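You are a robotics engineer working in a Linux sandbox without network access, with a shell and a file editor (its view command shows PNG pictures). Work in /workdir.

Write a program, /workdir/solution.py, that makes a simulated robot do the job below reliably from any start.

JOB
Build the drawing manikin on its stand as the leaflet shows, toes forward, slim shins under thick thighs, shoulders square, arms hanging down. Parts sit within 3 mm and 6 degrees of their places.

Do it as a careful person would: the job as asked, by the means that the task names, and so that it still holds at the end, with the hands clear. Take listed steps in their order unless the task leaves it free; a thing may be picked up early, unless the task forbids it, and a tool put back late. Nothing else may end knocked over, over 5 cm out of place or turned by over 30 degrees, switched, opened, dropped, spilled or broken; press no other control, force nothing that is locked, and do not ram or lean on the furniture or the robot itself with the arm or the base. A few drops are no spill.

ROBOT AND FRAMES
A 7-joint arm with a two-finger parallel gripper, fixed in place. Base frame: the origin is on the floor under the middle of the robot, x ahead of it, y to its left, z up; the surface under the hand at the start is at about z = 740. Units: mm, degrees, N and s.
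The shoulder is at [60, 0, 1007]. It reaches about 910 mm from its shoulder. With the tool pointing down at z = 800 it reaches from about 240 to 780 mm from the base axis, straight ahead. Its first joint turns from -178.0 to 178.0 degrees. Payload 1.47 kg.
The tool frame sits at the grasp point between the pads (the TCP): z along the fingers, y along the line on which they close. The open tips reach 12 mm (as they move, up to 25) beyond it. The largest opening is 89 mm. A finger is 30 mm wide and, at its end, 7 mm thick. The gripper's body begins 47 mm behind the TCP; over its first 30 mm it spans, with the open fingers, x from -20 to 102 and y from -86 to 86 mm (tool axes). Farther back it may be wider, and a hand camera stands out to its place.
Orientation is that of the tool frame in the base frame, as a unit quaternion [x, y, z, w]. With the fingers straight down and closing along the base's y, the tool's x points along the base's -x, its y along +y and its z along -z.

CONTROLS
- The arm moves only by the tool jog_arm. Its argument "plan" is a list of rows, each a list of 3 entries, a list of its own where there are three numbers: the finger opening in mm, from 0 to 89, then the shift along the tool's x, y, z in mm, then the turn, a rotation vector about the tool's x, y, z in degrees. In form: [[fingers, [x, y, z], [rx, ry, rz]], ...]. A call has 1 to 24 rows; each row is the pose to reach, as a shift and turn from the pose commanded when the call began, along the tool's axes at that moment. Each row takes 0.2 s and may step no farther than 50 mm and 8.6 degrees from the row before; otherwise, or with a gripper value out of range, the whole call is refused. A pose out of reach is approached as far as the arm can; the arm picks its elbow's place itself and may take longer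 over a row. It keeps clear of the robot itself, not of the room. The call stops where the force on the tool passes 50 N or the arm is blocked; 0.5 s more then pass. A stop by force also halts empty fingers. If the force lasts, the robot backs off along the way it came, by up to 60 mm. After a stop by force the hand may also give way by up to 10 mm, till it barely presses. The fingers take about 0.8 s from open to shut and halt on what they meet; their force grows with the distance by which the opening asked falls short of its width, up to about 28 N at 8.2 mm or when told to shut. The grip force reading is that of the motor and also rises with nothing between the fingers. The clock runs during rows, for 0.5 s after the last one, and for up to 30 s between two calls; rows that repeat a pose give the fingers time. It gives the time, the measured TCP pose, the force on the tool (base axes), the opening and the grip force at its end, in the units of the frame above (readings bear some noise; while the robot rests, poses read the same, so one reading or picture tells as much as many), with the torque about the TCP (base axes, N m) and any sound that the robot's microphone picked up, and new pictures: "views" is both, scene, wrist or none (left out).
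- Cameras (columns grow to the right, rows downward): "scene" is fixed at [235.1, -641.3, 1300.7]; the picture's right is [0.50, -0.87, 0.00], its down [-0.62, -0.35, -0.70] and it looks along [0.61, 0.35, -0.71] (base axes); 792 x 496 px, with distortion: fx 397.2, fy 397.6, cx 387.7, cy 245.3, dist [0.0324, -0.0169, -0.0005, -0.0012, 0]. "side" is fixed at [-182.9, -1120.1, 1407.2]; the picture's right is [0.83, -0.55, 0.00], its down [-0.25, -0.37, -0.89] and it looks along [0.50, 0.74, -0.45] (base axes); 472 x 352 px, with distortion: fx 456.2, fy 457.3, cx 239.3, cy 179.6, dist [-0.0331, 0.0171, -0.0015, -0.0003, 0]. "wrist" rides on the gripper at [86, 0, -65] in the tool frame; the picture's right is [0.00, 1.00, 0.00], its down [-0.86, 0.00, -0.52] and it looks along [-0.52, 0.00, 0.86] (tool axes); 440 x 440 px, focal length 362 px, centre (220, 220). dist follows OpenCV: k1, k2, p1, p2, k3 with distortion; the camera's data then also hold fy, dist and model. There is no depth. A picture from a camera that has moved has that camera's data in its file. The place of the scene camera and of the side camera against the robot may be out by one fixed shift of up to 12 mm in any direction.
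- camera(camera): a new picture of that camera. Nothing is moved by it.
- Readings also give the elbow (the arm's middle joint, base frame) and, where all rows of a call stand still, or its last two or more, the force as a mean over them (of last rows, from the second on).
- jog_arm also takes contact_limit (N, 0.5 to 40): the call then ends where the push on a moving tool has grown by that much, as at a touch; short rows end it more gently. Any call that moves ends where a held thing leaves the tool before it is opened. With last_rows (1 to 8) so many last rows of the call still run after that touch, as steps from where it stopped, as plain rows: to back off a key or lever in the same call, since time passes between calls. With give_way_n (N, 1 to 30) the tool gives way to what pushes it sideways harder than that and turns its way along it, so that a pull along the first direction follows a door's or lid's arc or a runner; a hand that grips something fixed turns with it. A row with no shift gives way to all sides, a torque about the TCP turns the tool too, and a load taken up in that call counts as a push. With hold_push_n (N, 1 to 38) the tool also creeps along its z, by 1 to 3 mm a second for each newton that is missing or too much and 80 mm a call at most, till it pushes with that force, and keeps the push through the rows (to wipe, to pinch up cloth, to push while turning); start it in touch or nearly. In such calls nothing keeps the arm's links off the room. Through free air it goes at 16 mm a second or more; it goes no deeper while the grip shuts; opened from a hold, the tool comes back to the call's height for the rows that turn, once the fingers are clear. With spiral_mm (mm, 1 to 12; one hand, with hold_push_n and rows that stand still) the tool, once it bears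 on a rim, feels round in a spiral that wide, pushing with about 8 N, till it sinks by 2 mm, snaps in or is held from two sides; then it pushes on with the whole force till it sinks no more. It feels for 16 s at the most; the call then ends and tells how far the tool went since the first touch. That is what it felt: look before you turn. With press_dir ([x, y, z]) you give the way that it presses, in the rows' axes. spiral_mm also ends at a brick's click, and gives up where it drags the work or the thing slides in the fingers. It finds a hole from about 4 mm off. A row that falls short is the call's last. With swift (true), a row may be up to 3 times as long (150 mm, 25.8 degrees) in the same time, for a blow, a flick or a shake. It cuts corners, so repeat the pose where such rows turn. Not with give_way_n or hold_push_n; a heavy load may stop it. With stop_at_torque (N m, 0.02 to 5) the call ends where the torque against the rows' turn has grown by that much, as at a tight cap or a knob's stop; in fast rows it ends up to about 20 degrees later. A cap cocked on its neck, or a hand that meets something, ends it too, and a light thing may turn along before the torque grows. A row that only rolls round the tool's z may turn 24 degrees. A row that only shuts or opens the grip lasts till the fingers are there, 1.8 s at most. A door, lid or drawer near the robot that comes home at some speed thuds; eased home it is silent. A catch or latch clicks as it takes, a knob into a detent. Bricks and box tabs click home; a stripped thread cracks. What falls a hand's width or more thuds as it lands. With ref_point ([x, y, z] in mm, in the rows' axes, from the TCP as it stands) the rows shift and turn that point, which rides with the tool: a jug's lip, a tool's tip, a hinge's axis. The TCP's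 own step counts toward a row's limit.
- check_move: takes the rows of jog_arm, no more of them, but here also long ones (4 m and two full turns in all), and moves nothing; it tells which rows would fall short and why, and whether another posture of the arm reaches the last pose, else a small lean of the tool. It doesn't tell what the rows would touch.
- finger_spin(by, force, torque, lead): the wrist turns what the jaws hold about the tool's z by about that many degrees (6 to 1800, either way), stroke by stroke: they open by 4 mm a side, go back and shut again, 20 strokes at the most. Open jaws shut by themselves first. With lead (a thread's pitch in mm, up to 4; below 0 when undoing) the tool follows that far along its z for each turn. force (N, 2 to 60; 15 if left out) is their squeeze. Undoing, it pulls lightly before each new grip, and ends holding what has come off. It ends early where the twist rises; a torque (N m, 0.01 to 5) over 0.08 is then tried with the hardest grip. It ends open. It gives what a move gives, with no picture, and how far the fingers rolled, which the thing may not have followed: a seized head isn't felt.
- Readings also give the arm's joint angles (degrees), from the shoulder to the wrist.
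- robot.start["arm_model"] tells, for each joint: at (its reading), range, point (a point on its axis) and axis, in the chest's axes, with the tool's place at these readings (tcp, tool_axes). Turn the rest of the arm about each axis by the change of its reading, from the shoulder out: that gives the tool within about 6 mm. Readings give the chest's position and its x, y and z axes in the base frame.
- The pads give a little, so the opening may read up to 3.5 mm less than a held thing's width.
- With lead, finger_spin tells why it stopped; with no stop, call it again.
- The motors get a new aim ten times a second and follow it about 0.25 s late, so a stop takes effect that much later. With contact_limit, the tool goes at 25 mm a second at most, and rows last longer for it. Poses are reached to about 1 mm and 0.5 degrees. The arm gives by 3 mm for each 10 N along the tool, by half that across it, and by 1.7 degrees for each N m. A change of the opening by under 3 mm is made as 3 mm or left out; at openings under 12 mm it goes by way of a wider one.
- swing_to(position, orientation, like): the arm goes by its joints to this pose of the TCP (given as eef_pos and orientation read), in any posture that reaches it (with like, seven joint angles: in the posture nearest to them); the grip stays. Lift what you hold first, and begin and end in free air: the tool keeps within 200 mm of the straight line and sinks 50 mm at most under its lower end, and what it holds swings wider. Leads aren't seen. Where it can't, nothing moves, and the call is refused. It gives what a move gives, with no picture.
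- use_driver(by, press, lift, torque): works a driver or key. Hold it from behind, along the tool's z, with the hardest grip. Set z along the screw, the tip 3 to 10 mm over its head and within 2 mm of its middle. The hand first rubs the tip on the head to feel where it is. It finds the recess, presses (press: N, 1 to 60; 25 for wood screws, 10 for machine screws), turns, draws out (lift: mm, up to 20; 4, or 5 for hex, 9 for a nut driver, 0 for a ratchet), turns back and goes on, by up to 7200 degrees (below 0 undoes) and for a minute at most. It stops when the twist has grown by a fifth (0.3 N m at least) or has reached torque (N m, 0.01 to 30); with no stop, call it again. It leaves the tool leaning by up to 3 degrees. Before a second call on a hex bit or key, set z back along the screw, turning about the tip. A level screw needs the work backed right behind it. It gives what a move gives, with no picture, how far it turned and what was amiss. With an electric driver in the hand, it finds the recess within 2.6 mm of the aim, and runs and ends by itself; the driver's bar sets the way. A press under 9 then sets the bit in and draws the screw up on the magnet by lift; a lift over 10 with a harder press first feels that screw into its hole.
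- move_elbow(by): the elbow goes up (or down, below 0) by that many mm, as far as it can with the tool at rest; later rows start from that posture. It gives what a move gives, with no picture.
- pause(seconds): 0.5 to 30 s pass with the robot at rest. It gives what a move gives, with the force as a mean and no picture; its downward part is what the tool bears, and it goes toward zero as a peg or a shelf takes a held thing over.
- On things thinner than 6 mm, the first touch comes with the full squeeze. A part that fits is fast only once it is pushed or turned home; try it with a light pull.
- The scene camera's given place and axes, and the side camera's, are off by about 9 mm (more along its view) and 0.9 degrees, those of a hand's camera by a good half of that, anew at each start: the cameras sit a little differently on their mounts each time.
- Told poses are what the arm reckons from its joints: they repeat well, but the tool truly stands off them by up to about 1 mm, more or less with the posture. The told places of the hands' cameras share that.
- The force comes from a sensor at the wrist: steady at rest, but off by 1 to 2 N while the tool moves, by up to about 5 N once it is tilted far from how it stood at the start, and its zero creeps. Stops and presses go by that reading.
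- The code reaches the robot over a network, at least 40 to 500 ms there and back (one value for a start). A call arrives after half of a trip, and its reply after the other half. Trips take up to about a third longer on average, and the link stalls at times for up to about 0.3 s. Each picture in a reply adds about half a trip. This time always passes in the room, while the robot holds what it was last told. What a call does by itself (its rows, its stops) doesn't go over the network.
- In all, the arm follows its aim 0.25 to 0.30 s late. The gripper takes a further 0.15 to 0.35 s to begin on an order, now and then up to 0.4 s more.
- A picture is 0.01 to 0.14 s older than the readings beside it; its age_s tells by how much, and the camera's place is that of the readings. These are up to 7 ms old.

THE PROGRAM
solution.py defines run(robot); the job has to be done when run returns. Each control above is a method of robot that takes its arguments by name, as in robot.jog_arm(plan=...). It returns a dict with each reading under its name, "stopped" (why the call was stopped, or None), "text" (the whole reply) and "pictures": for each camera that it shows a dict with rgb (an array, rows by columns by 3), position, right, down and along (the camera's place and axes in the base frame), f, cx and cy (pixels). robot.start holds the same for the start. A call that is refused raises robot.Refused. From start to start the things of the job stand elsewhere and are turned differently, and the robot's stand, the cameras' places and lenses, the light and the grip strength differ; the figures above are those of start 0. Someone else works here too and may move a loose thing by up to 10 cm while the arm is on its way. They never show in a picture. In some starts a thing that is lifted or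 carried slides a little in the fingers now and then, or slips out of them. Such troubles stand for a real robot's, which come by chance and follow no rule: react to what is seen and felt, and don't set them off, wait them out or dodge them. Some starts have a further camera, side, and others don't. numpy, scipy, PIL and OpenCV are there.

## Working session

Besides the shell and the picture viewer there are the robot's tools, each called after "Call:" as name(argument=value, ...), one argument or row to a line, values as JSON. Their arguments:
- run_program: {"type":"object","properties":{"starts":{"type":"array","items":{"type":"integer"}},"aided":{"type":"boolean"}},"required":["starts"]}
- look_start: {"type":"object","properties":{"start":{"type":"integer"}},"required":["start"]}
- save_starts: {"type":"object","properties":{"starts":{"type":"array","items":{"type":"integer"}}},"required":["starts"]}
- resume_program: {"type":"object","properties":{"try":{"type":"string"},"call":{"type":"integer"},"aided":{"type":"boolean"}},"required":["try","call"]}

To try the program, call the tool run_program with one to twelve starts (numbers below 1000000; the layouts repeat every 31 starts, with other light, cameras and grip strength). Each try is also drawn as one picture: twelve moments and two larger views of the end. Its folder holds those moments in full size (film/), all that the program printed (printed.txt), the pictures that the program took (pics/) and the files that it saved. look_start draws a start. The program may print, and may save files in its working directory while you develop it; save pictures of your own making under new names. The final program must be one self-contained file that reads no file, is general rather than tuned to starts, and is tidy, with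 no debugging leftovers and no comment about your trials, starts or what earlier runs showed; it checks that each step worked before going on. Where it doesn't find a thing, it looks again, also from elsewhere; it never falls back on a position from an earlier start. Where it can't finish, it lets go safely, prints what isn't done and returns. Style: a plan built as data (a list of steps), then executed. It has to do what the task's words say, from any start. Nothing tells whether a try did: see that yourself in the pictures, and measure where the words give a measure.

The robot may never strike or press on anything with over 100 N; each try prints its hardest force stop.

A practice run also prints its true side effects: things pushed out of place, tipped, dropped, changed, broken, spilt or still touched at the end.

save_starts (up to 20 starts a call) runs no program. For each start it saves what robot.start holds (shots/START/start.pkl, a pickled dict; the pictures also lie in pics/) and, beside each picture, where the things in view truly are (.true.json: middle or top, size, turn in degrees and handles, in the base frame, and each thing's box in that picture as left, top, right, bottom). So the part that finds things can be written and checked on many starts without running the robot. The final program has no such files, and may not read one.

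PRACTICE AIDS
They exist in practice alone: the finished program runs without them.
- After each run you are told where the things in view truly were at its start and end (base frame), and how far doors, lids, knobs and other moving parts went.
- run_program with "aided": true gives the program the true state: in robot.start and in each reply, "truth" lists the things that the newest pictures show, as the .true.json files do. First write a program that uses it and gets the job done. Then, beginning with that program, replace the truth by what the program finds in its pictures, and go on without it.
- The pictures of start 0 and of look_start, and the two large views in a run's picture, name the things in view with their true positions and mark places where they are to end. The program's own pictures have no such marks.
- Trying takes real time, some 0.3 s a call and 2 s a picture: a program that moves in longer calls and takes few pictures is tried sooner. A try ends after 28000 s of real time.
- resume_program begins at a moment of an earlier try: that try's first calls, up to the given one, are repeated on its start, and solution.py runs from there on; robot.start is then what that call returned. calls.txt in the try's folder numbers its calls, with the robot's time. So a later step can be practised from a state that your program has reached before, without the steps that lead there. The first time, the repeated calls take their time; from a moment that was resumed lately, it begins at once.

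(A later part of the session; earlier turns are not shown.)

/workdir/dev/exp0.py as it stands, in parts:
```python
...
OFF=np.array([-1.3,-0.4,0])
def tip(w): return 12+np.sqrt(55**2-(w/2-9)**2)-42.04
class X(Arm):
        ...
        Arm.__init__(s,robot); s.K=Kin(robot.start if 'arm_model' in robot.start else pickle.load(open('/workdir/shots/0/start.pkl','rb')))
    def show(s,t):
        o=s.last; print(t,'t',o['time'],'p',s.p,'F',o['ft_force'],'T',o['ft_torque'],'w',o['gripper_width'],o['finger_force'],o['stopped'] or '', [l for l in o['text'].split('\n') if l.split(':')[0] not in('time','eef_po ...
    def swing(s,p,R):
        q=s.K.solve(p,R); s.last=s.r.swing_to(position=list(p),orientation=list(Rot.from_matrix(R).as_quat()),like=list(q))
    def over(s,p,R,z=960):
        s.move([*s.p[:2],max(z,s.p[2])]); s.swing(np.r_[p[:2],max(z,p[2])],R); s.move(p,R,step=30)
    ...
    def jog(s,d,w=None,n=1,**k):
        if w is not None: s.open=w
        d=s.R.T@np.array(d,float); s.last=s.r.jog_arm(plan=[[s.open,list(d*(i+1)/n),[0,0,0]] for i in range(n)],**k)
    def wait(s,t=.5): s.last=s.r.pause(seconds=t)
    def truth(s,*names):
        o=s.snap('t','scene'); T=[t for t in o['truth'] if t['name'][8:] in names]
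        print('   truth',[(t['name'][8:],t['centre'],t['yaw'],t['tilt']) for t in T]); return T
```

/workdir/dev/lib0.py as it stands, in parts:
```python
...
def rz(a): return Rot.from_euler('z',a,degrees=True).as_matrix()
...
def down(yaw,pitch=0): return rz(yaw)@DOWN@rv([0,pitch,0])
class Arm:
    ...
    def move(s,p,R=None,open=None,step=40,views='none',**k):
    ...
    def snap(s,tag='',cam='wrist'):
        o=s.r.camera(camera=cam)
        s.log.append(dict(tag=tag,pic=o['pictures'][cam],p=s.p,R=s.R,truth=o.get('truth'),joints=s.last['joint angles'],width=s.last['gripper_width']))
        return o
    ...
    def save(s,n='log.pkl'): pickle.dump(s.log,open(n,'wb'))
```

```bash
cd /workdir; cat $(ls -d runs/0*|tail -1)/printed.txt | cut -c1-260
```

```text
above t 9.0 p [ 390.3 -461.1  815.3] F [-0.1, -0.4, -0.2] T [0.06, 0.0, 0.02] w 34.0 0.0  []
wait t 10.7 p [ 390.4 -461.4  815.8] F [0.1, -0.3, 0.0] T [0.05, 0.02, 0.01] w 34.0 0.1  ['mean force: [0.12, -0.33, 0.02]']
[ 390.59 -461.54  775.95]
down t 12.5 p [ 390.9 -461.8  776.9] F [0.2, -0.6, 1.6] T [0.11, -0.02, 0.0] w 34.0 0.1  []
again t 13.5 p [ 390.4 -461.7  776.6] F [1.3, -0.5, 3.0] T [0.11, 0.03, -0.03] w 34.0 0.1  []
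again t 14.5 p [ 390.4 -461.5  776.9] F [0.6, -0.9, 3.8] T [0.14, -0.01, 0.0] w 34.0 0.1  []
tiny t 15.5 p [ 390.4 -461.5  776.9] F [0.6, -0.9, 3.8] T [0.13, 0.0, 0.0] w 34.0 0.1  []
tiny t 16.5 p [ 390.4 -461.7  776.8] F [-1.3, -0.1, 3.8] T [0.17, 0.06, 0.07] w 34.0 0.7  []
tiny t 17.5 p [ 390.4 -461.8  776.7] F [-1.3, 0.3, 4.2] T [0.17, 0.06, 0.05] w 34.3 1.1  []
tiny t 18.5 p [ 390.4 -461.8  776.7] F [-1.2, 0.4, 3.9] T [0.14, 0.06, 0.05] w 34.3 0.1  []
tiny t 19.5 p [ 390.4 -461.8  776.7] F [-1.2, 0.3, 4.2] T [0.15, 0.06, 0.04] w 34.3 1.2  []
tiny t 20.5 p [ 390.4 -461.6  776.8] F [1.0, -0.5, 3.5] T [0.11, 0.06, 0.0] w 34.0 0.1  []
grip t 22.1 p [ 390.5 -461.4  776.8] F [0.1, 0.6, 4.2] T [0.1, 0.04, 0.02] w 20.5 27.4  ['mean force: [-0.01, 0.78, 4.29]']
grip t 23.3 p [ 390.5 -461.5  776.8] F [0.0, 0.4, 4.1] T [0.1, 0.01, 0.0] w 20.5 28.0  ['mean force: [0.09, 0.42, 4.06]']
[ 0.11  0.01 -0.02]
lift t 25.7 p [ 390.4 -461.   814.1] F [0.1, -0.5, 0.0] T [0.07, 0.02, 0.01] w 20.5 27.9  ['mean force: [0.01, -0.42, -0.11]']
over pin t 36.2 p [ 455.7 -156.2  832. ] F [0.1, -0.3, -0.1] T [0.05, 0.02, 0.01] w 20.5 27.7  ['mean force: [0.15, -0.24, 0.12]']
touch 4 dz [0.75 4.62 0.1 ] t 41.9 p [ 455.9 -150.8  826.9] F [0.0, -0.5, 0.1] T [0.08, 0.01, 0.01] w 20.5 28.0  ['mean force: [-0.03, -0.39, 0.18]']
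touch 3 dz [-0.55  2.82  0.1 ] t 48.0 p [ 454.6 -152.6  826.9] F [0.3, -0.3, 0.1] T [0.04, 0.06, 0.01] w 20.5 28.0  ['mean force: [0.24, -0.33, 0.16]']
touch 2.5 dz [ 0.55  2.42 -0.1 ] t 54.3 p [ 455.7 -153.   826.7] F [0.1, -0.2, 0.4] T [0.02, 0.03, 0.01] w 20.5 27.6  ['mean force: [0.06, -0.18, 0.44]']
touch 2 dz [ 0.05  2.02 -0.3 ] t 60.5 p [ 455.2 -153.4  826.5] F [0.2, -0.3, 0.3] T [0.06, 0.02, 0.01] w 20.5 27.8  ['mean force: [0.1, -0.4, 0.26]']
touch 1.5 dz [-0.25  1.32 -0.1 ] t 66.5 p [ 454.9 -154.1  826.7] F [0.1, -0.1, 0.9] T [0.02, 0.0, 0.01] w 20.5 27.5  ['mean force: [0.18, -0.16, 0.68]']
touch 1 dz [ 0.55  0.12 -1.2 ] t 72.9 p [ 455.7 -155.3  825.6] F [0.0, -0.5, 0.2] T [0.08, 0.02, 0.01] w 20.5 28.2  ['mean force: [-0.01, -0.45, 0.12]']
   truth [('stand', [458.0, -176.0, 774.0], 94.0, 0), ('foot', [310.0, 126.0, 757.0], -130.0, 0), ('foot', [469.0, -154.0, 810.0], 94.0, 1)]
dz [0.35 0.42 0.8 ] t 76.9 p [ 455.5 -155.   827.6] F [0.0, -0.1, -0.1] T [0.01, 0.01, 0.01] w 20.5 27.9  ['mean force: [-0.08, -0.07, -0.03]']
dz [ 0.25  0.32 -1.2 ] t 79.2 p [ 455.4 -155.1  825.6] F [-0.1, 0.0, 0.0] T [-0.01, 0.0, 0.01] w 20.5 28.3  ['mean force: [-0.03, -0.03, -0.07]']
dz [ 0.25  0.12 -1.7 ] t 81.5 p [ 455.4 -155.3  825.1] F [-1.9, 0.3, 3.2] T [-0.01, 0.04, 0.01] w 20.5 28.3  ['mean force: [-1.74, 0.35, 3.39]']
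dz [-0.25  1.02 -5.6 ] t 83.7 p [ 454.9 -154.4  821.2] F [0.2, -0.8, 0.1] T [0.01, 0.05, 0.01] w 20.5 27.8  ['mean force: [0.21, -0.88, 0.08]']
dz [-0.05  0.82 -7.3 ] t 86.0 p [ 455.1 -154.6  819.5] F [0.0, 0.0, 0.3] T [0.0, 0.01, 0.01] w 20.5 27.8  ['mean force: [0.11, -0.17, 0.28]']
dz [ 0.05  1.02 -8.8 ] t 88.2 p [ 455.2 -154.4  818. ] F [0.4, -0.3, 2.2] T [-0.01, 0.04, 0.02] w 20.5 28.1  ['mean force: [0.14, -0.38, 2.07]']
dz [ 0.05  1.02 -9.  ] t 90.5 p [ 455.2 -154.4  817.8] F [-1.2, 0.3, 4.9] T [0.02, 0.0, 0.01] w 20.5 28.5  ['mean force: [-1.3, 0.23, 5.1]']
dz [ 0.15  0.72 -9.4 ] t 92.7 p [ 455.3 -154.7  817.4] F [-3.3, 0.8, 9.0] T [0.07, -0.02, 0.01] w 20.5 28.0  ['mean force: [-3.46, 1.03, 9.26]']
dz [ 0.35  0.62 -9.9 ] t 94.9 p [ 455.5 -154.8  816.9] F [-5.5, 1.7, 13.0] T [0.07, -0.08, 0.01] w 20.5 28.5  ['mean force: [-5.61, 1.77, 13.35]']
   truth [('stand', [458.0, -175.0, 774.0], 94.0, 0), ('foot', [310.0, 126.0, 757.0], -130.0, 0), ('foot', [469.0, -154.0, 797.0], 94.0, 4)]
side t 97.7 p [ 455.5 -154.7  816.2] F [-4.3, 1.2, 10.7] T [0.06, -0.07, 0.02] w 20.5 27.9  ['mean force: [-4.42, 1.29, 10.96]']
side t 99.9 p [ 455.9 -154.8  816. ] F [-5.5, 1.0, 11.5] T [0.04, -0.02, 0.01] w 20.5 27.9  ['mean force: [-5.86, 0.87, 11.73]']
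side t 102.2 p [ 456.2 -154.7  815.6] F [-4.8, 0.7, 9.5] T [0.03, -0.03, 0.01] w 20.5 28.1  ['mean force: [-4.99, 0.54, 9.65]']
side t 104.4 p [ 456.3 -154.7  815.2] F [-5.0, 0.5, 9.5] T [0.06, -0.03, 0.01] w 20.5 27.6  ['mean force: [-5.13, 0.54, 9.67]']
side t 106.7 p [ 456.6 -154.6  814.9] F [-4.0, 0.2, 7.6] T [0.05, 0.02, 0.01] w 20.5 27.7  ['mean force: [-4.28, 0.21, 7.94]']
side t 108.9 p [ 457.2 -154.7  814.5] F [-4.9, 1.5, 8.3] T [0.06, 0.02, 0.02] w 20.5 27.7  ['mean force: [-5.08, 1.5, 8.4]']
side t 111.2 p [ 459.6 -155.   813.8] F [-0.6, -1.2, 4.7] T [0.06, -0.04, 0.0] w 20.5 27.9  ['mean force: [-0.62, -0.95, 4.76]']
side t 113.5 p [ 459.7 -154.9  813.6] F [-0.8, -1.2, 4.3] T [0.04, -0.01, 0.02] w 20.5 28.2  ['mean force: [-0.99, -1.14, 4.33]']
   truth [('stand', [462.0, -175.0, 774.0], 93.0, 0), ('foot', [310.0, 126.0, 757.0], -130.0, 0), ('foot', [473.0, -154.0, 794.0], 94.0, 3)]
```

```bash
cd /workdir; grep -n "" runs/007_start0/calls.txt | sed -n 58,72p; cat dev/lib0.py dev/kin0.py dev/exp0.py > solution.py; cat >> solution.py <<'E'
def run(robot):
    a=X(robot); a.open=0
    a.show('start'); a.truth('stand','foot')
    a.jog([0,0,0],26); a.wait(); a.show('opened'); a.truth('stand','foot'); a.snap('rel')
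    a.jog([0,0,60],n=3); a.snap('rel')
    for P,R in (([450,-150,900],down(180)),([640,-250,900],down(100))):
      P=np.array(P,float); a.swing(P,R)
      def e(t): print(t,a.p-P,Rot.from_matrix(a.R@R.T).as_rotvec(degrees=True),a.last['ft_force'],a.last['time'])
      e('swing'); a.wait(); e('w'); a.wait(2); e('w')
      def j(d,n=1,hold=0,**k):
        nonlocal P
        P=P+d; l=R.T@np.array(d,float); a.last=robot.jog_arm(plan=[[a.open,list(l*min(1,(i+1)/n)),[0,0,0]] for i in range(n+hold)],**k); e(f'{d} {n} {hold}')
      for d in ([20,0,0],[0,20,0],[0,0,-20]):
        j(d); j([0,0,0],hold=2); j([0,0,0],hold=5)
      for i in range(4): j([.3,0,0])
      for i in range(4): j([0,-.3,0])
      j([0,0,0],hold=5)
      for i in range(5): j([0,0,-1])
      j([0,0,-10],n=10); j([0,0,10],n=2); j([0,0,-10],n=10,contact_limit=1); j([0,0,-10],n=4,contact_limit=1);j([0,0,-10],n=1,contact_limit=1); j([0,0,-10],n=20,contact_limit=.5)
    a.save()
E
```

```text
58:58 74.5 s camera
59:59 75.7 s jog_arm
60:60 76.9 s pause
61:61 77.9 s jog_arm
62:62 79.2 s pause
63:63 80.2 s jog_arm
64:64 81.5 s pause
65:65 82.5 s jog_arm
66:66 83.7 s pause
67:67 84.7 s jog_arm
68:68 86.0 s pause
69:69 87.0 s jog_arm
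70:70 88.2 s pause
71:71 89.2 s jog_arm
72:72 90.5 s pause
```

Call:
resume_program(
  try="007_start0",
  call=68,
  aided=true,
)

```text
start 0: the program ran to its end; ended at 185 s after 71 calls; force stops 0; side effects: none; picture: runs/008_start0/film.png
truly, at the start (base frame, mm): manikin stand middle [458.0, -176.0, 774.0], turned 94.0 degrees; manikin foot middle [310.0, 126.0, 757.0], turned -130.0 degrees; manikin shin middle [404.0, 42.0, 791.0], turned 139.0 degrees; manikin thigh middle [295.0, 29.0, 795.0], turned -84.0 degrees; manikin foot middle [404.0, -459.0, 757.0], turned 100.0 degrees; manikin shin middle [330.0, -166.0, 791.0], turned 21.0 degrees; manikin thigh middle [584.0, -65.0, 795.0], turned -3.0 degrees; manikin hips middle [454.0, 19.0, 783.0], turned -85.0 degrees; manikin waist ball middle [442.0, 213.0, 759.0], turned 168.0 degrees; manikin chest middle [540.0, -409.0, 787.0], turned 141.0 degrees; manikin head middle [578.0, -288.0, 775.0], turned -145.0 degrees; manikin arm middle [434.0, 264.0, 757.0], turned 91.0 degrees; manikin arm middle [452.0, -509.0, 757.0], turned -89.0 degrees; manikin work board middle [441.0, -123.0, 750.0], turned -89.0 degrees; manikin leaflet middle [764.0, -80.0, 873.0], turned -80.0 degrees
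truly, at the end (base frame, mm): manikin stand middle [458.0, -175.0, 774.0], turned 94.0 degrees; manikin foot middle [310.0, 126.0, 757.0], turned -130.0 degrees; manikin shin middle [404.0, 42.0, 791.0], turned 139.0 degrees; manikin thigh middle [295.0, 29.0, 795.0], turned -84.0 degrees; manikin foot middle [468.0, -154.0, 777.0], turned 94.0 degrees; manikin shin middle [330.0, -166.0, 791.0], turned 21.0 degrees; manikin thigh middle [584.0, -65.0, 795.0], turned -3.0 degrees; manikin hips middle [454.0, 19.0, 783.0], turned -85.0 degrees; manikin waist ball middle [442.0, 213.0, 759.0], turned 168.0 degrees; manikin chest middle [540.0, -409.0, 787.0], turned 141.0 degrees; manikin head middle [578.0, -288.0, 775.0], turned -145.0 degrees; manikin arm middle [434.0, 261.0, 755.0], turned 91.0 degrees; manikin arm middle [452.0, -507.0, 755.0], turned -89.0 degrees; manikin leaflet middle [764.0, -80.0, 873.0], turned -80.0 degrees; manikin work board middle [441.0, -123.0, 750.0], turned -89.0 degrees
 0 [ 0.1  0.  -0.2] [ 0.23  0.23 -0.23] [0.2, -0.4, 0.3] 134.9
[0, 0, -10] 20 0 [ 0.1 -0.2  7.8] [ 0.11  0.11 -0.23] [0.2, -0.2, 0.1] 136.6
swing [ 0.6 -0.3 -0.1] [ 0.06  0.25 -0.02] [0.0, -0.1, -0.1] 139.2
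w [0.5 0.1 0.1] [-0.01  0.16  0.14] [0.2, -0.2, 0.1] 140.4
w [0.5 0.1 0.1] [-0.01  0.16  0.14] [0.2, -0.1, 0.0] 143.1
[20, 0, 0] 1 0 [ 0.4  0.2 -0.3] [-0.03  0.32  0.14] [0.3, 0.0, 0.5] 144.3
[0, 0, 0] 1 2 [ 0.3  0.2 -0.4] [-0.01  0.16  0.14] [0.2, -0.1, 0.2] 145.8
[0, 0, 0] 1 5 [ 0.3  0.2 -0.4] [-0.01  0.16  0.14] [0.1, -0.1, 0.4] 147.8
[0, 20, 0] 1 0 [0.1 0.1 0. ] [-0.01  0.16  0.23] [0.4, -0.4, 0.5] 148.9
[0, 0, 0] 1 2 [ 0.   0.1 -0.3] [-0.01  0.16  0.14] [0.0, -0.5, 0.4] 150.3
[0, 0, 0] 1 5 [ 0.   0.1 -0.3] [-0.01  0.16  0.14] [0.1, -0.4, 0.4] 152.4
[0, 0, -20] 1 0 [ 0.4 -0.1  1. ] [-0.01  0.16  0.23] [0.3, -0.2, 0.2] 153.4
[0, 0, 0] 1 2 [0.  0.2 0.4] [-0.01  0.16  0.14] [0.3, -0.5, 0.0] 154.8
[0, 0, 0] 1 5 [0.  0.2 0.4] [-0.01  0.16  0.14] [0.2, -0.6, 0.1] 156.9
[0.3, 0, 0] 1 0 [-0.3  0.2  0.4] [-0.01  0.16  0.14] [0.3, -0.6, -0.1] 157.9
[0.3, 0, 0] 1 0 [-0.6  0.2  0.4] [-0.01  0.16  0.14] [0.4, -0.3, 0.0] 158.8
[0.3, 0, 0] 1 0 [ 0.7 -0.2  0.1] [-0.01  0.16  0.14] [0.3, -0.4, 0.2] 159.8
[0.3, 0, 0] 1 0 [ 0.4 -0.2  0.3] [-0.01  0.16  0.14] [0.5, -0.5, 0.1] 160.9
[0, -0.3, 0] 1 0 [0.4 0.  0.2] [-0.01  0.16  0.14] [0.4, -0.5, 0.0] 161.9
[0, -0.3, 0] 1 0 [0.4 0.3 0.2] [-0.01  0.16  0.14] [0.4, -0.3, 0.2] 162.9
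[0, -0.3, 0] 1 0 [-0.1 -0.9  0.2] [-0.01  0.16  0.14] [0.5, -0.3, 0.3] 163.9
[0, -0.3, 0] 1 0 [ 0.  -0.4  0.1] [-0.01  0.16  0.14] [0.5, -0.2, 0.5] 164.9
[0, 0, 0] 1 5 [ 0.  -0.4  0.2] [-0.01  0.16  0.14] [0.3, -0.2, 0.4] 166.9
[0, 0, -1] 1 0 [-0.1 -0.5 -0.4] [-0.01  0.16  0.14] [0.2, -0.2, 0.0] 167.9
[0, 0, -1] 1 0 [-0.1 -0.5 -0.4] [-0.01  0.16  0.14] [0.3, -0.2, 0.1] 168.9
[0, 0, -1] 1 0 [ 0.1 -0.5 -0.6] [-0.01  0.16  0.14] [0.1, -0.4, 0.0] 169.9
[0, 0, -1] 1 0 [ 0.1 -0.5 -0.7] [-0.01  0.16  0.14] [0.1, -0.4, 0.4] 170.9
[0, 0, -1] 1 0 [ 0.3 -0.5 -0.1] [-0.01  0.16  0.14] [0.1, -0.3, 0.3] 171.9
[0, 0, -10] 10 0 [-0.3 -0.4  0. ] [-0.01  0.16  0.14] [0.5, -0.3, 0.2] 174.7
[0, 0, 10] 2 0 [ 0.1 -0.5  0.1] [-0.01  0.16  0.23] [0.4, -0.1, 0.0] 175.9
[0, 0, -10] 10 0 [-0.2 -0.2 -0.2] [-0.01  0.16  0.14] [0.3, -0.4, 0.4] 178.7
[0, 0, -10] 4 0 [ 0.  -0.3  0. ] [-0.01  0.16  0.23] [-0.1, -0.4, 0.3] 180.3
[0, 0, -10] 1 0 [ 0.1 -0.3 -0.7] [-0.01  0.16  0.23] [0.2, -0.4, 0.1] 181.5
[0, 0, -10] 20 0 [-0.1 -0.4  4.7] [-0.01  0.16  0.14] [0.0, -0.3, 0.3] 184.6
```

```bash
cd /workdir; cat $(ls -d runs/0*|tail -1)/printed.txt | cut -c1-220 | head -40
```

```text
start t 86.0 p [ 455.1 -154.6  819.4] F [0.0, 0.0, 0.3] T [0.0, 0.01, 0.01] w 20.5 28.3  ['mean force: [0.11, -0.17, 0.28]']
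   truth [('stand', [458.0, -175.0, 774.0], 94.0, 0), ('foot', [310.0, 126.0, 757.0], -130.0, 0), ('foot', [469.0, -154.0, 800.0], 94.0, 5)]
opened t 89.0 p [ 455.1 -154.6  819.4] F [0.0, -0.1, 0.3] T [0.02, 0.01, 0.02] w 25.9 0.0  ['mean force: [0.13, -0.03, 0.36]']
   truth [('stand', [458.0, -175.0, 774.0], 94.0, 0), ('foot', [310.0, 126.0, 757.0], -130.0, 0), ('foot', [468.0, -154.0, 777.0], 94.0, 0)]
swing [ 0.1 -0.2  0.3] [ 0.11  0.11 -0.23] [0.2, -0.4, 0.1] 92.6
w [ 0.2 -0.4  0. ] [ 0.11  0.11 -0.23] [0.3, -0.3, 0.1] 93.8
w [ 0.2 -0.4  0. ] [ 0.11  0.11 -0.23] [0.2, -0.3, 0.0] 96.6
[20, 0, 0] 1 0 [0.4 0.2 0. ] [ 0.11  0.23 -0.23] [0.2, -0.4, 0.3] 97.7
[0, 0, 0] 1 2 [-0.1  0.1 -0.1] [ 0.11  0.11 -0.23] [0.1, -0.2, 0.2] 99.0
[0, 0, 0] 1 5 [-0.1  0.1 -0.1] [ 0.11  0.11 -0.23] [0.2, -0.4, 0.3] 101.0
[0, 20, 0] 1 0 [-0.5 -0.7 -0.3] [ 0.11  0.11 -0.23] [0.2, 0.1, 0.2] 102.1
[0, 0, 0] 1 2 [-0.2 -0.5 -0.5] [ 0.11  0.11 -0.23] [0.2, -0.1, 0.3] 103.5
[0, 0, 0] 1 5 [-0.2 -0.5 -0.5] [ 0.11  0.11 -0.23] [0.3, -0.1, 0.3] 105.5
[0, 0, -20] 1 0 [ 0.2  0.6 -0.1] [ 0.11  0.23 -0.23] [0.5, -0.1, 0.3] 106.5
[0, 0, 0] 1 2 [0.1 0.6 0.1] [ 0.11  0.11 -0.23] [0.5, -0.1, 0.1] 107.9
[0, 0, 0] 1 5 [0.1 0.6 0.1] [ 0.11  0.11 -0.23] [0.4, -0.1, 0.4] 109.9
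[0.3, 0, 0] 1 0 [-0.2  0.6  0.1] [ 0.11  0.11 -0.23] [0.4, -0.1, 0.4] 111.0
[0.3, 0, 0] 1 0 [-0.1 -0.5  0.2] [ 0.11  0.11 -0.23] [0.3, -0.2, 0.5] 112.0
[0.3, 0, 0] 1 0 [-0.3 -0.4  0.3] [ 0.11  0.11 -0.23] [0.3, 0.1, 0.3] 113.0
[0.3, 0, 0] 1 0 [0.5 0.3 0.2] [ 0.11  0.11 -0.23] [-0.1, -0.3, 0.3] 114.0
[0, -0.3, 0] 1 0 [0.4 0.4 0.3] [ 0.11  0.11 -0.23] [0.0, -0.2, 0.2] 115.1
[0, -0.3, 0] 1 0 [0.4 0.7 0.2] [ 0.11  0.11 -0.23] [0.2, -0.1, 0.2] 116.1
[0, -0.3, 0] 1 0 [-0.  -0.6  0.1] [ 0.11  0.11 -0.23] [0.0, -0.2, 0.2] 117.1
[0, -0.3, 0] 1 0 [-0.  -0.2  0.1] [ 0.11  0.11 -0.23] [0.0, -0.2, 0.4] 118.1
[0, 0, 0] 1 5 [-0.  -0.2  0.1] [ 0.11  0.11 -0.23] [0.1, -0.2, 0.2] 120.1
[0, 0, -1] 1 0 [-0.2 -0.1  0.1] [ 0.11  0.23 -0.23] [0.2, -0.4, 0.2] 121.1
[0, 0, -1] 1 0 [-0.1  0.   0. ] [ 0.11  0.23 -0.23] [0.0, -0.4, 0.0] 122.1
[0, 0, -1] 1 0 [-0.   0.  -0.1] [ 0.11  0.11 -0.23] [0.2, -0.3, 0.0] 123.2
[0, 0, -1] 1 0 [-0.2 -0.1 -0.2] [ 0.11  0.11 -0.23] [0.2, -0.4, 0.0] 124.2
[0, 0, -1] 1 0 [-0.2  0.   0. ] [ 0.11  0.11 -0.23] [-0.1, -0.3, 0.2] 125.2
[0, 0, -10] 10 0 [ 0.1 -0.6 -0.8] [ 0.11  0.23 -0.23] [0.5, -0.1, 0.3] 128.0
[0, 0, 10] 2 0 [-0.  -0.5 -0.4] [ 0.11  0.11 -0.23] [0.0, -0.1, 0.0] 129.2
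[0, 0, -10] 10 0 [-0.2 -0.1 -0.2] [ 0.11  0.23 -0.23] [0.4, -0.4, 0.2] 132.0
[0, 0, -10] 4 0 [ 0.1 -0.1 -0.3] [ 0.11  0.23 -0.23] [0.5, -0.3, 0.1] 133.7
[0, 0, -10] 1 0 [ 0.1  0.  -0.2] [ 0.23  0.23 -0.23] [0.2, -0.4, 0.3] 134.9
[0, 0, -10] 20 0 [ 0.1 -0.2  7.8] [ 0.11  0.11 -0.23] [0.2, -0.2, 0.1] 136.6
swing [ 0.6 -0.3 -0.1] [ 0.06  0.25 -0.02] [0.0, -0.1, -0.1] 139.2
w [0.5 0.1 0.1] [-0.01  0.16  0.14] [0.2, -0.2, 0.1] 140.4
w [0.5 0.1 0.1] [-0.01  0.16  0.14] [0.2, -0.1, 0.0] 143.1
[20, 0, 0] 1 0 [ 0.4  0.2 -0.3] [-0.03  0.32  0.14] [0.3, 0.0, 0.5] 144.3
```

```bash
cd /workdir; cat >> dev/exp0.py <<'E'
    def settle(s,p,R,tol=.35,n=4):
        for i in range(n):
            d=s.R.T@(np.array(p,float)-s.p); w=Rot.from_matrix(s.R.T@R).as_rotvec(degrees=True)
            if np.hypot(*(p-s.p)[:2])<tol and abs((p-s.p)[2])<.8: break
            if np.linalg.norm(w)<.4: w=w*0
            s.last=s.r.jog_arm(plan=[[s.open,list(d*f),list(w*f)] for f in (.6,.9,1,1)])
def stack(a,name,src,Rp,gz,gx,w,dst,Rd,depth,z):
    # src: hole mouth on the board; dst: pin tip
    g=src+[0,0,gz+tip(w)]+Rp@[gx,0,0]
    a.open=w+14; a.over(g+[0,0,60],Rp,z); a.snap(name+' pre'); a.move(g+[0,0,3],Rp,step=20); a.settle(g,Rp); a.show('at')
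    rel=Rp.T@(a.p-src)
    a.jog([0,0,0],0); a.show('grip'); a.jog([0,0,40],n=2); a.snap(name+' held'); a.wait(); a.show('held')
    P=dst+Rd@rel
    a.over(P+[0,0,8],Rd,z); a.snap(name+' over')
    offs=[(0,0)]+[(1.5*np.cos(t),1.5*np.sin(t)) for t in np.arange(6)*np.pi/3]+[(2.7*np.cos(t),2.7*np.sin(t)) for t in np.arange(12)*np.pi/6]
    for o in offs:
        a.settle(P+[*o,2.5],Rd); b=a.p-P; a.jog([0,0,-8],n=8,contact_limit=1.5); a.show(f'touch {b} -> {a.p-P}')
        if (a.p-P)[2]<-3: break
    a.jog([0,0,-depth-2-(a.p-P)[2]],n=depth-4,contact_limit=3); a.show(f'seat {a.p-P}'); a.snap(name+' seated'); a.truth(name,'stand')
    a.jog([0,0,0],w+8); a.jog([0,0,70],n=4); a.snap(name+' after'); a.truth(name,'stand')
E
cat dev/lib0.py dev/kin0.py dev/exp0.py > solution.py; cat >> solution.py <<'E'
def run(robot):
    a=X(robot)
    def S(x,z):
        t=[t for t in a.snap('s','scene')['truth'] if 'stand' in t['name']]
        t=t[0] if t else a.st; a.st=t
        return np.r_[t['centre'][:2],749+z]+OFF+rz(t['yaw'])@[x,0,0]
    B=lambda x,y:np.array([x,y,749.])+OFF
    stack(a,'foot',B(404,-459)+rz(100)@[0,12.3,0],down(190),3,-12,20,S(21,50),down(184),30,940)
    stack(a,'foot',B(310,126)+rz(-130)@[0,12.3,0],down(-40-180),3,12,20,S(-21,50),down(4),30,940) if 0 else stack(a,'foot',B(310,126)+rz(-130)@[0,12.3,0],down(-40),3,-12,20,S(-21,50),down(184),30,940)
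    stack(a,'shin',B(404,42),down(100),38,0,22,S(21,50),down(94),14,980)
    stack(a,'shin',B(330,-166),down(100),38,0,22,S(-21,50),down(94),14,980)
    stack(a,'thigh',B(295,29),down(100),42,0,28,S(21,120),down(94),14,1050)
    stack(a,'thigh',B(584,-65),down(100),42,0,28,S(-21,120),down(94),14,1050)
    stack(a,'hips',B(454,19),down(95),3,0,40,S(0,198),down(94),14,1050)
    stack(a,'waist ball',B(442,213),down(100),3,0,30,S(0,252),down(94),34,1090)
    stack(a,'chest',B(540,-409),down(141),28,0,40,S(0,252),down(94),14,1130)
    stack(a,'head',B(578,-288),down(100),25,0,32,S(0,314),down(94),14,1160)
    a.save()
E
```

```text
(no output)
```

Call:
run_program(
  starts=[0],
  aided=true,
)

```text
start 0: the program crashed; ended at 158 s after 95 calls; force stops 0; side effects: manikin foot is still touched; picture: runs/009_start0/film.png
truly, at the start (base frame, mm): manikin stand middle [458.0, -176.0, 774.0], turned 94.0 degrees; manikin foot middle [310.0, 126.0, 757.0], turned -130.0 degrees; manikin shin middle [404.0, 42.0, 791.0], turned 139.0 degrees; manikin thigh middle [295.0, 29.0, 795.0], turned -84.0 degrees; manikin foot middle [404.0, -459.0, 757.0], turned 100.0 degrees; manikin shin middle [330.0, -166.0, 791.0], turned 21.0 degrees; manikin thigh middle [584.0, -65.0, 795.0], turned -3.0 degrees; manikin hips middle [454.0, 19.0, 783.0], turned -85.0 degrees; manikin waist ball middle [442.0, 213.0, 759.0], turned 168.0 degrees; manikin chest middle [540.0, -409.0, 787.0], turned 141.0 degrees; manikin head middle [578.0, -288.0, 775.0], turned -145.0 degrees; manikin arm middle [434.0, 264.0, 757.0], turned 91.0 degrees; manikin arm middle [452.0, -509.0, 757.0], turned -89.0 degrees; manikin work board middle [441.0, -123.0, 750.0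], turned -89.0 degrees; manikin leaflet middle [764.0, -80.0, 873.0], turned -80.0 degrees
truly, at the end (base frame, mm): manikin stand middle [458.0, -175.0, 774.0], turned 94.0 degrees; manikin foot middle [310.0, 126.0, 757.0], turned -130.0 degrees; manikin shin middle [404.0, 42.0, 791.0], turned 139.0 degrees; manikin thigh middle [295.0, 29.0, 795.0], turned -84.0 degrees; manikin foot middle [471.0, -156.0, 807.0], turned 94.0 degrees; manikin shin middle [330.0, -166.0, 791.0], turned 21.0 degrees; manikin thigh middle [584.0, -65.0, 795.0], turned -3.0 degrees; manikin hips middle [454.0, 19.0, 783.0], turned -85.0 degrees; manikin waist ball middle [442.0, 213.0, 759.0], turned 168.0 degrees; manikin chest middle [540.0, -409.0, 787.0], turned 141.0 degrees; manikin head middle [578.0, -288.0, 775.0], turned -145.0 degrees; manikin arm middle [434.0, 261.0, 755.0], turned 91.0 degrees; manikin arm middle [452.0, -507.0, 755.0], turned -89.0 degrees; manikin work board middle [441.0, -123.0, 750.0], turned -89.0 degrees; manikin leaflet middle [764.0, -80.0, 873.0], turned -80.0 degrees
22 -0.6 ] t 141.1 p [ 442.9 -159.6  826.1] F [0.1, -0.3, 0.6] T [0.06, 0.05, 0.01] w 19.7 27.8 stopped in row 6: the force on the tool changed by as much as was asked; the commanded pose now lies on the row's line, as far along as the tool got ["stopped in row 6: the force on the tool changed by as much as was asked; the commanded pose now lies on the row's line, as far along as the tool got"]
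touch [ 2.31 -2.62  2.4 ] -> [ 2.61 -2.52 -0.6 ] t 149.5 p [ 446.  -158.9  826.1] F [0.1, -0.3, 0.7] T [0.08, 0.04, 0.01] w 19.7 27.8 stopped in row 6: the force on the tool changed by as much as was asked; the commanded pose now lies on the row's line, as far along as the tool got ["stopped in row 6: the force on the tool changed by as much as was asked; the commanded pose now lies on the row's line, as far along as the tool got"]
touch [ 2.41 -0.42  2.7 ] -> [ 2.51 -1.02 -0.8 ] t 157.8 p [ 445.9 -157.4  825.9] F [-0.1, -0.1, 0.7] T [0.02, 0.0, 0.01] w 19.7 27.9 stopped in row 6: the force on the tool changed by as much as was asked; the commanded pose now lies on the row's line, as far along as the tool got ["stopped in row 6: the force on the tool changed by as much as was asked; the commanded pose now lies on the row's line, as far along as the tool got"]
Traceback (most recent call last):
  File "solution.py", line 114, in run
    stack(a,'foot',B(404,-459)+rz(100)@[0,12.3,0],down(190),3,-12,20,S(21,50),down(184),30,940)
    ~~~~~^^^^^^^^^^^^^^^^^^^^^^^^^^^^^^^^^^^^^^^^^^^^^^^^^^^^^^^^^^^^^^^^^^^^^^^^^^^^^^^^^^^^^^
  File "solution.py", line 105, in stack
    a.jog([0,0,-depth-2-(a.p-P)[2]],n=depth-4,contact_limit=3); a.show(f'seat {a.p-P}'); a.snap(name+' seated'); a.truth(name,'stand')
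    ~~~~~^^^^^^^^^^^^^^^^^^^^^^^^^^^^^^^^^^^^^^^^^^^^^^^^^^^^^
  File "solution.py", line 82, in jog
    d=s.R.T@np.array(d,float); s.last=s.r.jog_arm(plan=[[s.open,list(d*(i+1)/n),[0,0,0]] for i in range(n)],**k)
                                      ~~~~~~~~~~~^^^^^^^^^^^^^^^^^^^^^^^^^^^^^^^^^^^^^^^^^^^^^^^^^^^^^^^^^^^^^^^
Refused: the rows must be a list of 1 to 24 entries
```

```bash
cd /workdir; cat $(ls -d runs/0*|tail -1)/printed.txt | sed -e 's/ T \[[^]]*\]//' -e 's/p \[[^]]*\]//' -e "s/'mean force/mf/" | cut -c1-200 
```

```text
at t 12.7  F [0.4, -1.3, 0.2] w 34.0 0.0  []
grip t 14.3  F [-0.1, -0.6, 0.2] w 19.7 28.4  [mf: [0.12, -0.71, 0.16]']
held t 17.0  F [0.0, -0.4, 0.0] w 19.7 28.1  [mf: [0.01, -0.33, -0.02]']
touch [-0.39 -0.12  2.2 ] -> [-0.49 -0.12 -2.1 ] t 32.5  F [0.2, -0.5, -0.1] w 19.7 27.9 stopped in row 6: the force on the tool changed by as much as was asked; the commanded pose now lies on the row
touch [1.51 0.78 2.6 ] -> [ 0.31 -0.22 -1.  ] t 40.8  F [0.1, -0.3, -0.1] w 19.7 28.2 stopped in row 6: the force on the tool changed by as much as was asked; the commanded pose now lies on the row's 
touch [-0.29  1.78  3.3 ] -> [ 0.11  1.68 -0.4 ] t 49.3  F [-0.1, -0.2, 0.4] w 19.7 28.4 stopped in row 6: the force on the tool changed by as much as was asked; the commanded pose now lies on the row
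touch [-0.59  1.08  2.8 ] -> [-0.29  0.48 -1.3 ] t 53.0  F [-0.2, -0.7, 1.0] w 19.7 28.5 stopped in row 7: the force on the tool changed by as much as was asked; the commanded pose now lies on the row
touch [-1.69 -0.82  1.3 ] -> [-1.29 -0.42 -1.6 ] t 61.7  F [0.2, 0.5, 0.6] w 19.7 28.0 stopped in row 6: the force on the tool changed by as much as was asked; the commanded pose now lies on the row's
touch [-0.79 -1.32  2.6 ] -> [-0.69 -1.52 -0.4 ] t 65.2  F [0.0, -0.6, 0.8] w 19.7 28.1 stopped in row 6: the force on the tool changed by as much as was asked; the commanded pose now lies on the row'
touch [ 1.01 -1.42  2.6 ] -> [ 1.31 -1.52 -0.4 ] t 70.3  F [-0.3, -0.5, 0.7] w 19.7 28.1 stopped in row 5: the force on the tool changed by as much as was asked; the commanded pose now lies on the row
touch [2.61 0.48 2.8 ] -> [ 1.91 -0.42 -0.4 ] t 78.6  F [-0.2, -0.1, 0.5] w 19.7 28.0 stopped in row 6: the force on the tool changed by as much as was asked; the commanded pose now lies on the row's 
touch [2.11 1.08 3.1 ] -> [ 2.41  0.98 -0.6 ] t 87.0  F [0.1, -0.1, 0.5] w 19.7 28.5 stopped in row 6: the force on the tool changed by as much as was asked; the commanded pose now lies on the row's l
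touch [0.81 1.58 3.  ] -> [ 1.21  1.68 -0.6 ] t 95.4  F [0.1, 0.0, 0.1] w 19.7 27.9 stopped in row 6: the force on the tool changed by as much as was asked; the commanded pose now lies on the row's li
touch [0.21 3.18 2.8 ] -> [ 0.61  3.18 -0.5 ] t 104.0  F [0.2, -0.4, 0.6] w 19.7 27.9 stopped in row 6: the force on the tool changed by as much as was asked; the commanded pose now lies on the row's 
touch [-1.29  2.18  2.5 ] -> [-0.79  1.98 -0.4 ] t 109.0  F [-0.2, 0.0, 0.5] w 19.7 28.0 stopped in row 6: the force on the tool changed by as much as was asked; the commanded pose now lies on the row
touch [-2.29  1.28  1.9 ] -> [-2.09  1.38 -0.5 ] t 112.5  F [0.1, -0.4, 0.6] w 19.7 27.9 stopped in row 6: the force on the tool changed by as much as was asked; the commanded pose now lies on the row
touch [-2.89  0.08  2.2 ] -> [-2.79  0.08 -0.5 ] t 116.0  F [-0.3, -0.4, 0.4] w 19.7 27.4 stopped in row 6: the force on the tool changed by as much as was asked; the commanded pose now lies on the ro
touch [-1.99 -1.02  2.5 ] -> [-2.69 -1.72 -0.2 ] t 124.5  F [0.2, -0.3, 0.5] w 19.7 27.9 stopped in row 6: the force on the tool changed by as much as was asked; the commanded pose now lies on the row
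touch [-1.39 -2.12  2.5 ] -> [-1.79 -2.62 -0.5 ] t 132.8  F [0.4, 0.1, 0.3] w 19.7 27.9 stopped in row 5: the force on the tool changed by as much as was asked; the commanded pose now lies on the row'
touch [-0.89 -3.02  2.3 ] -> [-0.49 -3.22 -0.6 ] t 141.1  F [0.1, -0.3, 0.6] w 19.7 27.8 stopped in row 6: the force on the tool changed by as much as was asked; the commanded pose now lies on the row
touch [ 2.31 -2.62  2.4 ] -> [ 2.61 -2.52 -0.6 ] t 149.5  F [0.1, -0.3, 0.7] w 19.7 27.8 stopped in row 6: the force on the tool changed by as much as was asked; the commanded pose now lies on the row
touch [ 2.41 -0.42  2.7 ] -> [ 2.51 -1.02 -0.8 ] t 157.8  F [-0.1, -0.1, 0.7] w 19.7 27.9 stopped in row 6: the force on the tool changed by as much as was asked; the commanded pose now lies on the ro
Traceback (most recent call last):
  File "solution.py", line 114, in run
    stack(a,'foot',B(404,-459)+rz(100)@[0,12.3,0],down(190),3,-12,20,S(21,50),down(184),30,940)
    ~~~~~^^^^^^^^^^^^^^^^^^^^^^^^^^^^^^^^^^^^^^^^^^^^^^^^^^^^^^^^^^^^^^^^^^^^^^^^^^^^^^^^^^^^^^
  File "solution.py", line 105, in stack
    a.jog([0,0,-depth-2-(a.p-P)[2]],n=depth-4,contact_limit=3); a.show(f'seat {a.p-P}'); a.snap(name+' seated'); a.truth(name,'stand')
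    ~~~~~^^^^^^^^^^^^^^^^^^^^^^^^^^^^^^^^^^^^^^^^^^^^^^^^^^^^^
  File "solution.py", line 82, in jog
    d=s.R.T@np.array(d,float); s.last=s.r.jog_arm(plan=[[s.open,list(d*(i+1)/n),[0,0,0]] for i in range(n)],**k)
                                      ~~~~~~~~~~~^^^^^^^^^^^^^^^^^^^^^^^^^^^^^^^^^^^^^^^^^^^^^^^^^^^^^^^^^^^^^^^
Refused: the rows must be a list of 1 to 24 entries
```

```bash
cd /workdir; python3 - <<'E'
s=open('dev/exp0.py').read()
a=s.index("    def show"); b=s.index("    def swing")
s=s[:a]+'''    def show(s,t):
        o=s.last; print(t,'t',o['time'],'F',o['ft_force'],'w',o['gripper_width'],(o['stopped'] or '')[:40], [l for l in o['text'].split('\\n') if l.split(':')[0] not in('time','eef_pos','orientation','ft_force','ft_torque','gripper_width','finger_force','joint angles','elbow','chest position','chest axes',"joints allow a turn about the tool's z of",'mean force') and not l.startswith('stopped in')] or '')
'''+s[b:]
a=s.index("    offs=[(0,0)]"); b=s.index("    a.jog([0,0,0],w+8)")
s=s[:a]+'''    a.settle(P+[0,0,2.5],Rd,.5,2); b=a.p-P; a.jog([0,0,-8],n=8,contact_limit=4); a.show(f'touch {b} -> {a.p-P}')
    if (a.p-P)[2]>-3.5:
        a.jog([0,0,0],n=2,hold_push_n=5,spiral_mm=3); a.show(f'spiral {a.p-P}')
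    a.jog([0,0,-depth-2-(a.p-P)[2]],n=12,contact_limit=4); a.show(f'seat {a.p-P}'); a.snap(name+' seated'); a.truth(name,'stand')
'''+s[b:]
s=s.replace("a.show('at')","pass").replace("; a.wait(); a.show('held')","")
open('dev/exp0.py','w').write(s)
t=open('solution.py').read(); open('dev/run1.py','w').write(t[t.index('def run('):])
E
cat dev/lib0.py dev/kin0.py dev/exp0.py dev/run1.py > solution.py
```

```text
(no output)
```

Call:
run_program(
  starts=[0],
  aided=true,
)

```text
start 0: the program crashed; ended at 309 s after 205 calls; force stops 0; side effects: none; picture: runs/010_start0/film.png
truly, at the start (base frame, mm): manikin stand middle [458.0, -176.0, 774.0], turned 94.0 degrees; manikin foot middle [310.0, 126.0, 757.0], turned -130.0 degrees; manikin shin middle [404.0, 42.0, 791.0], turned 139.0 degrees; manikin thigh middle [295.0, 29.0, 795.0], turned -84.0 degrees; manikin foot middle [404.0, -459.0, 757.0], turned 100.0 degrees; manikin shin middle [330.0, -166.0, 791.0], turned 21.0 degrees; manikin thigh middle [584.0, -65.0, 795.0], turned -3.0 degrees; manikin hips middle [454.0, 19.0, 783.0], turned -85.0 degrees; manikin waist ball middle [442.0, 213.0, 759.0], turned 168.0 degrees; manikin chest middle [540.0, -409.0, 787.0], turned 141.0 degrees; manikin head middle [578.0, -288.0, 775.0], turned -145.0 degrees; manikin arm middle [434.0, 264.0, 757.0], turned 91.0 degrees; manikin arm middle [452.0, -509.0, 757.0], turned -89.0 degrees; manikin work board middle [441.0, -123.0, 750.0], turned -89.0 degrees; manikin leaflet middle [764.0, -80.0, 873.0], turned -80.0 degrees
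truly, at the end (base frame, mm): manikin stand middle [457.0, -174.0, 774.0], turned 94.0 degrees; manikin foot middle [471.0, -193.0, 777.0], turned 93.0 degrees; manikin shin middle [456.0, -154.0, 827.0], turned 131.0 degrees; manikin thigh middle [456.0, -154.0, 901.0], turned -89.0 degrees; manikin foot middle [468.0, -154.0, 777.0], turned 93.0 degrees; manikin shin middle [459.0, -194.0, 827.0], turned 15.0 degrees; manikin thigh middle [459.0, -194.0, 901.0], turned -9.0 degrees; manikin hips middle [457.0, -174.0, 967.0], turned -86.0 degrees; manikin waist ball middle [424.0, -267.0, 764.0], turned 21.0 degrees; manikin chest middle [540.0, -409.0, 787.0], turned 141.0 degrees; manikin head middle [578.0, -288.0, 775.0], turned -145.0 degrees; manikin arm middle [434.0, 261.0, 755.0], turned 91.0 degrees; manikin arm middle [452.0, -507.0, 755.0], turned -89.0 degrees; manikin work board middle [441.0, -123.0, 750.0], turned -89.0 degrees; manikin leaflet middle [764.0, -80.0, 873.0], turned -80.0 degrees
n row 12: the force on the tool 
   truth [('stand', [457.0, -174.0, 774.0], 94.0, 0), ('thigh', [456.0, -154.0, 901.0], -89.0, 0), ('thigh', [458.0, -195.0, 901.0], -9.0, 2)]
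   truth [('stand', [457.0, -174.0, 774.0], 94.0, 0), ('thigh', [456.0, -154.0, 901.0], -89.0, 0), ('thigh', [459.0, -194.0, 901.0], -9.0, 0)]
grip t 236.4 F [0.1, -0.2, 0.5] w 39.2  
touch [ 0.4 -0.6  2.7] -> [ 0.7 -0.6 -5.5] t 249.7 F [0.4, 0.1, -0.1] w 39.2  
seat [  0.8  -1.1 -13.9] t 253.3 F [0.2, -0.1, 0.6] w 39.2 stopped in row 12: the force on the tool 
   truth [('stand', [457.0, -174.0, 774.0], 94.0, 0), ('hips', [456.0, -175.0, 967.0], -86.0, 0)]
   truth [('stand', [457.0, -174.0, 774.0], 94.0, 0), ('hips', [457.0, -174.0, 967.0], -86.0, 0)]
grip t 270.8 F [0.2, -0.6, 0.8] w 30.8  
touch [0.03 0.1  2.5 ] -> [ 0.43 -0.2  -0.3 ] t 283.6 F [0.3, -0.3, 1.1] w 30.8 stopped in row 7: the force on the tool  
spiral [ 1.23 -2.2  -0.1 ] t 301.0 F [0.3, 0.0, 4.5] w 30.8  ['the tool went since the first touch: [0.6, -1.8, 0.1]']
seat [ 0.73 -2.6  -0.1 ] t 302.4 F [0.3, -0.3, 0.7] w 30.8 stopped in row 3: the force on the tool  
   truth [('stand', [457.0, -174.0, 774.0], 94.0, 0), ('waist ball', [456.0, -176.0, 1011.0], 161.0, 0)]
   truth [('stand', [457.0, -174.0, 774.0], 94.0, 0), ('waist ball', [407.0, -269.0, 764.0], 34.0, 48)]
Traceback (most recent call last):
  File "solution.py", line 121, in run
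    stack(a,'chest',B(540,-409),down(141),28,0,40,S(0,252),down(94),14,1130)
    ~~~~~^^^^^^^^^^^^^^^^^^^^^^^^^^^^^^^^^^^^^^^^^^^^^^^^^^^^^^^^^^^^^^^^^^^
  File "solution.py", line 96, in stack
    a.open=w+14; a.over(g+[0,0,60],Rp,z); a.snap(name+' pre'); a.move(g+[0,0,3],Rp,step=20); a.settle(g,Rp); pass
                 ~~~~~~^^^^^^^^^^^^^^^^^
  File "solution.py", line 77, in over
    s.move([*s.p[:2],max(z,s.p[2])]); s.swing(np.r_[p[:2],max(z,p[2])],R); s.move(p,R,step=30)
                                      ~~~~~~~^^^^^^^^^^^^^^^^^^^^^^^^^^^^
  File "solution.py", line 75, in swing
    q=s.K.solve(p,R); s.last=s.r.swing_to(position=list(p),orientation=list(Rot.from_matrix(R).as_quat()),like=list(q))
                                                                                                               ~~~~^^^
TypeError: 'NoneType' object is not iterable
```

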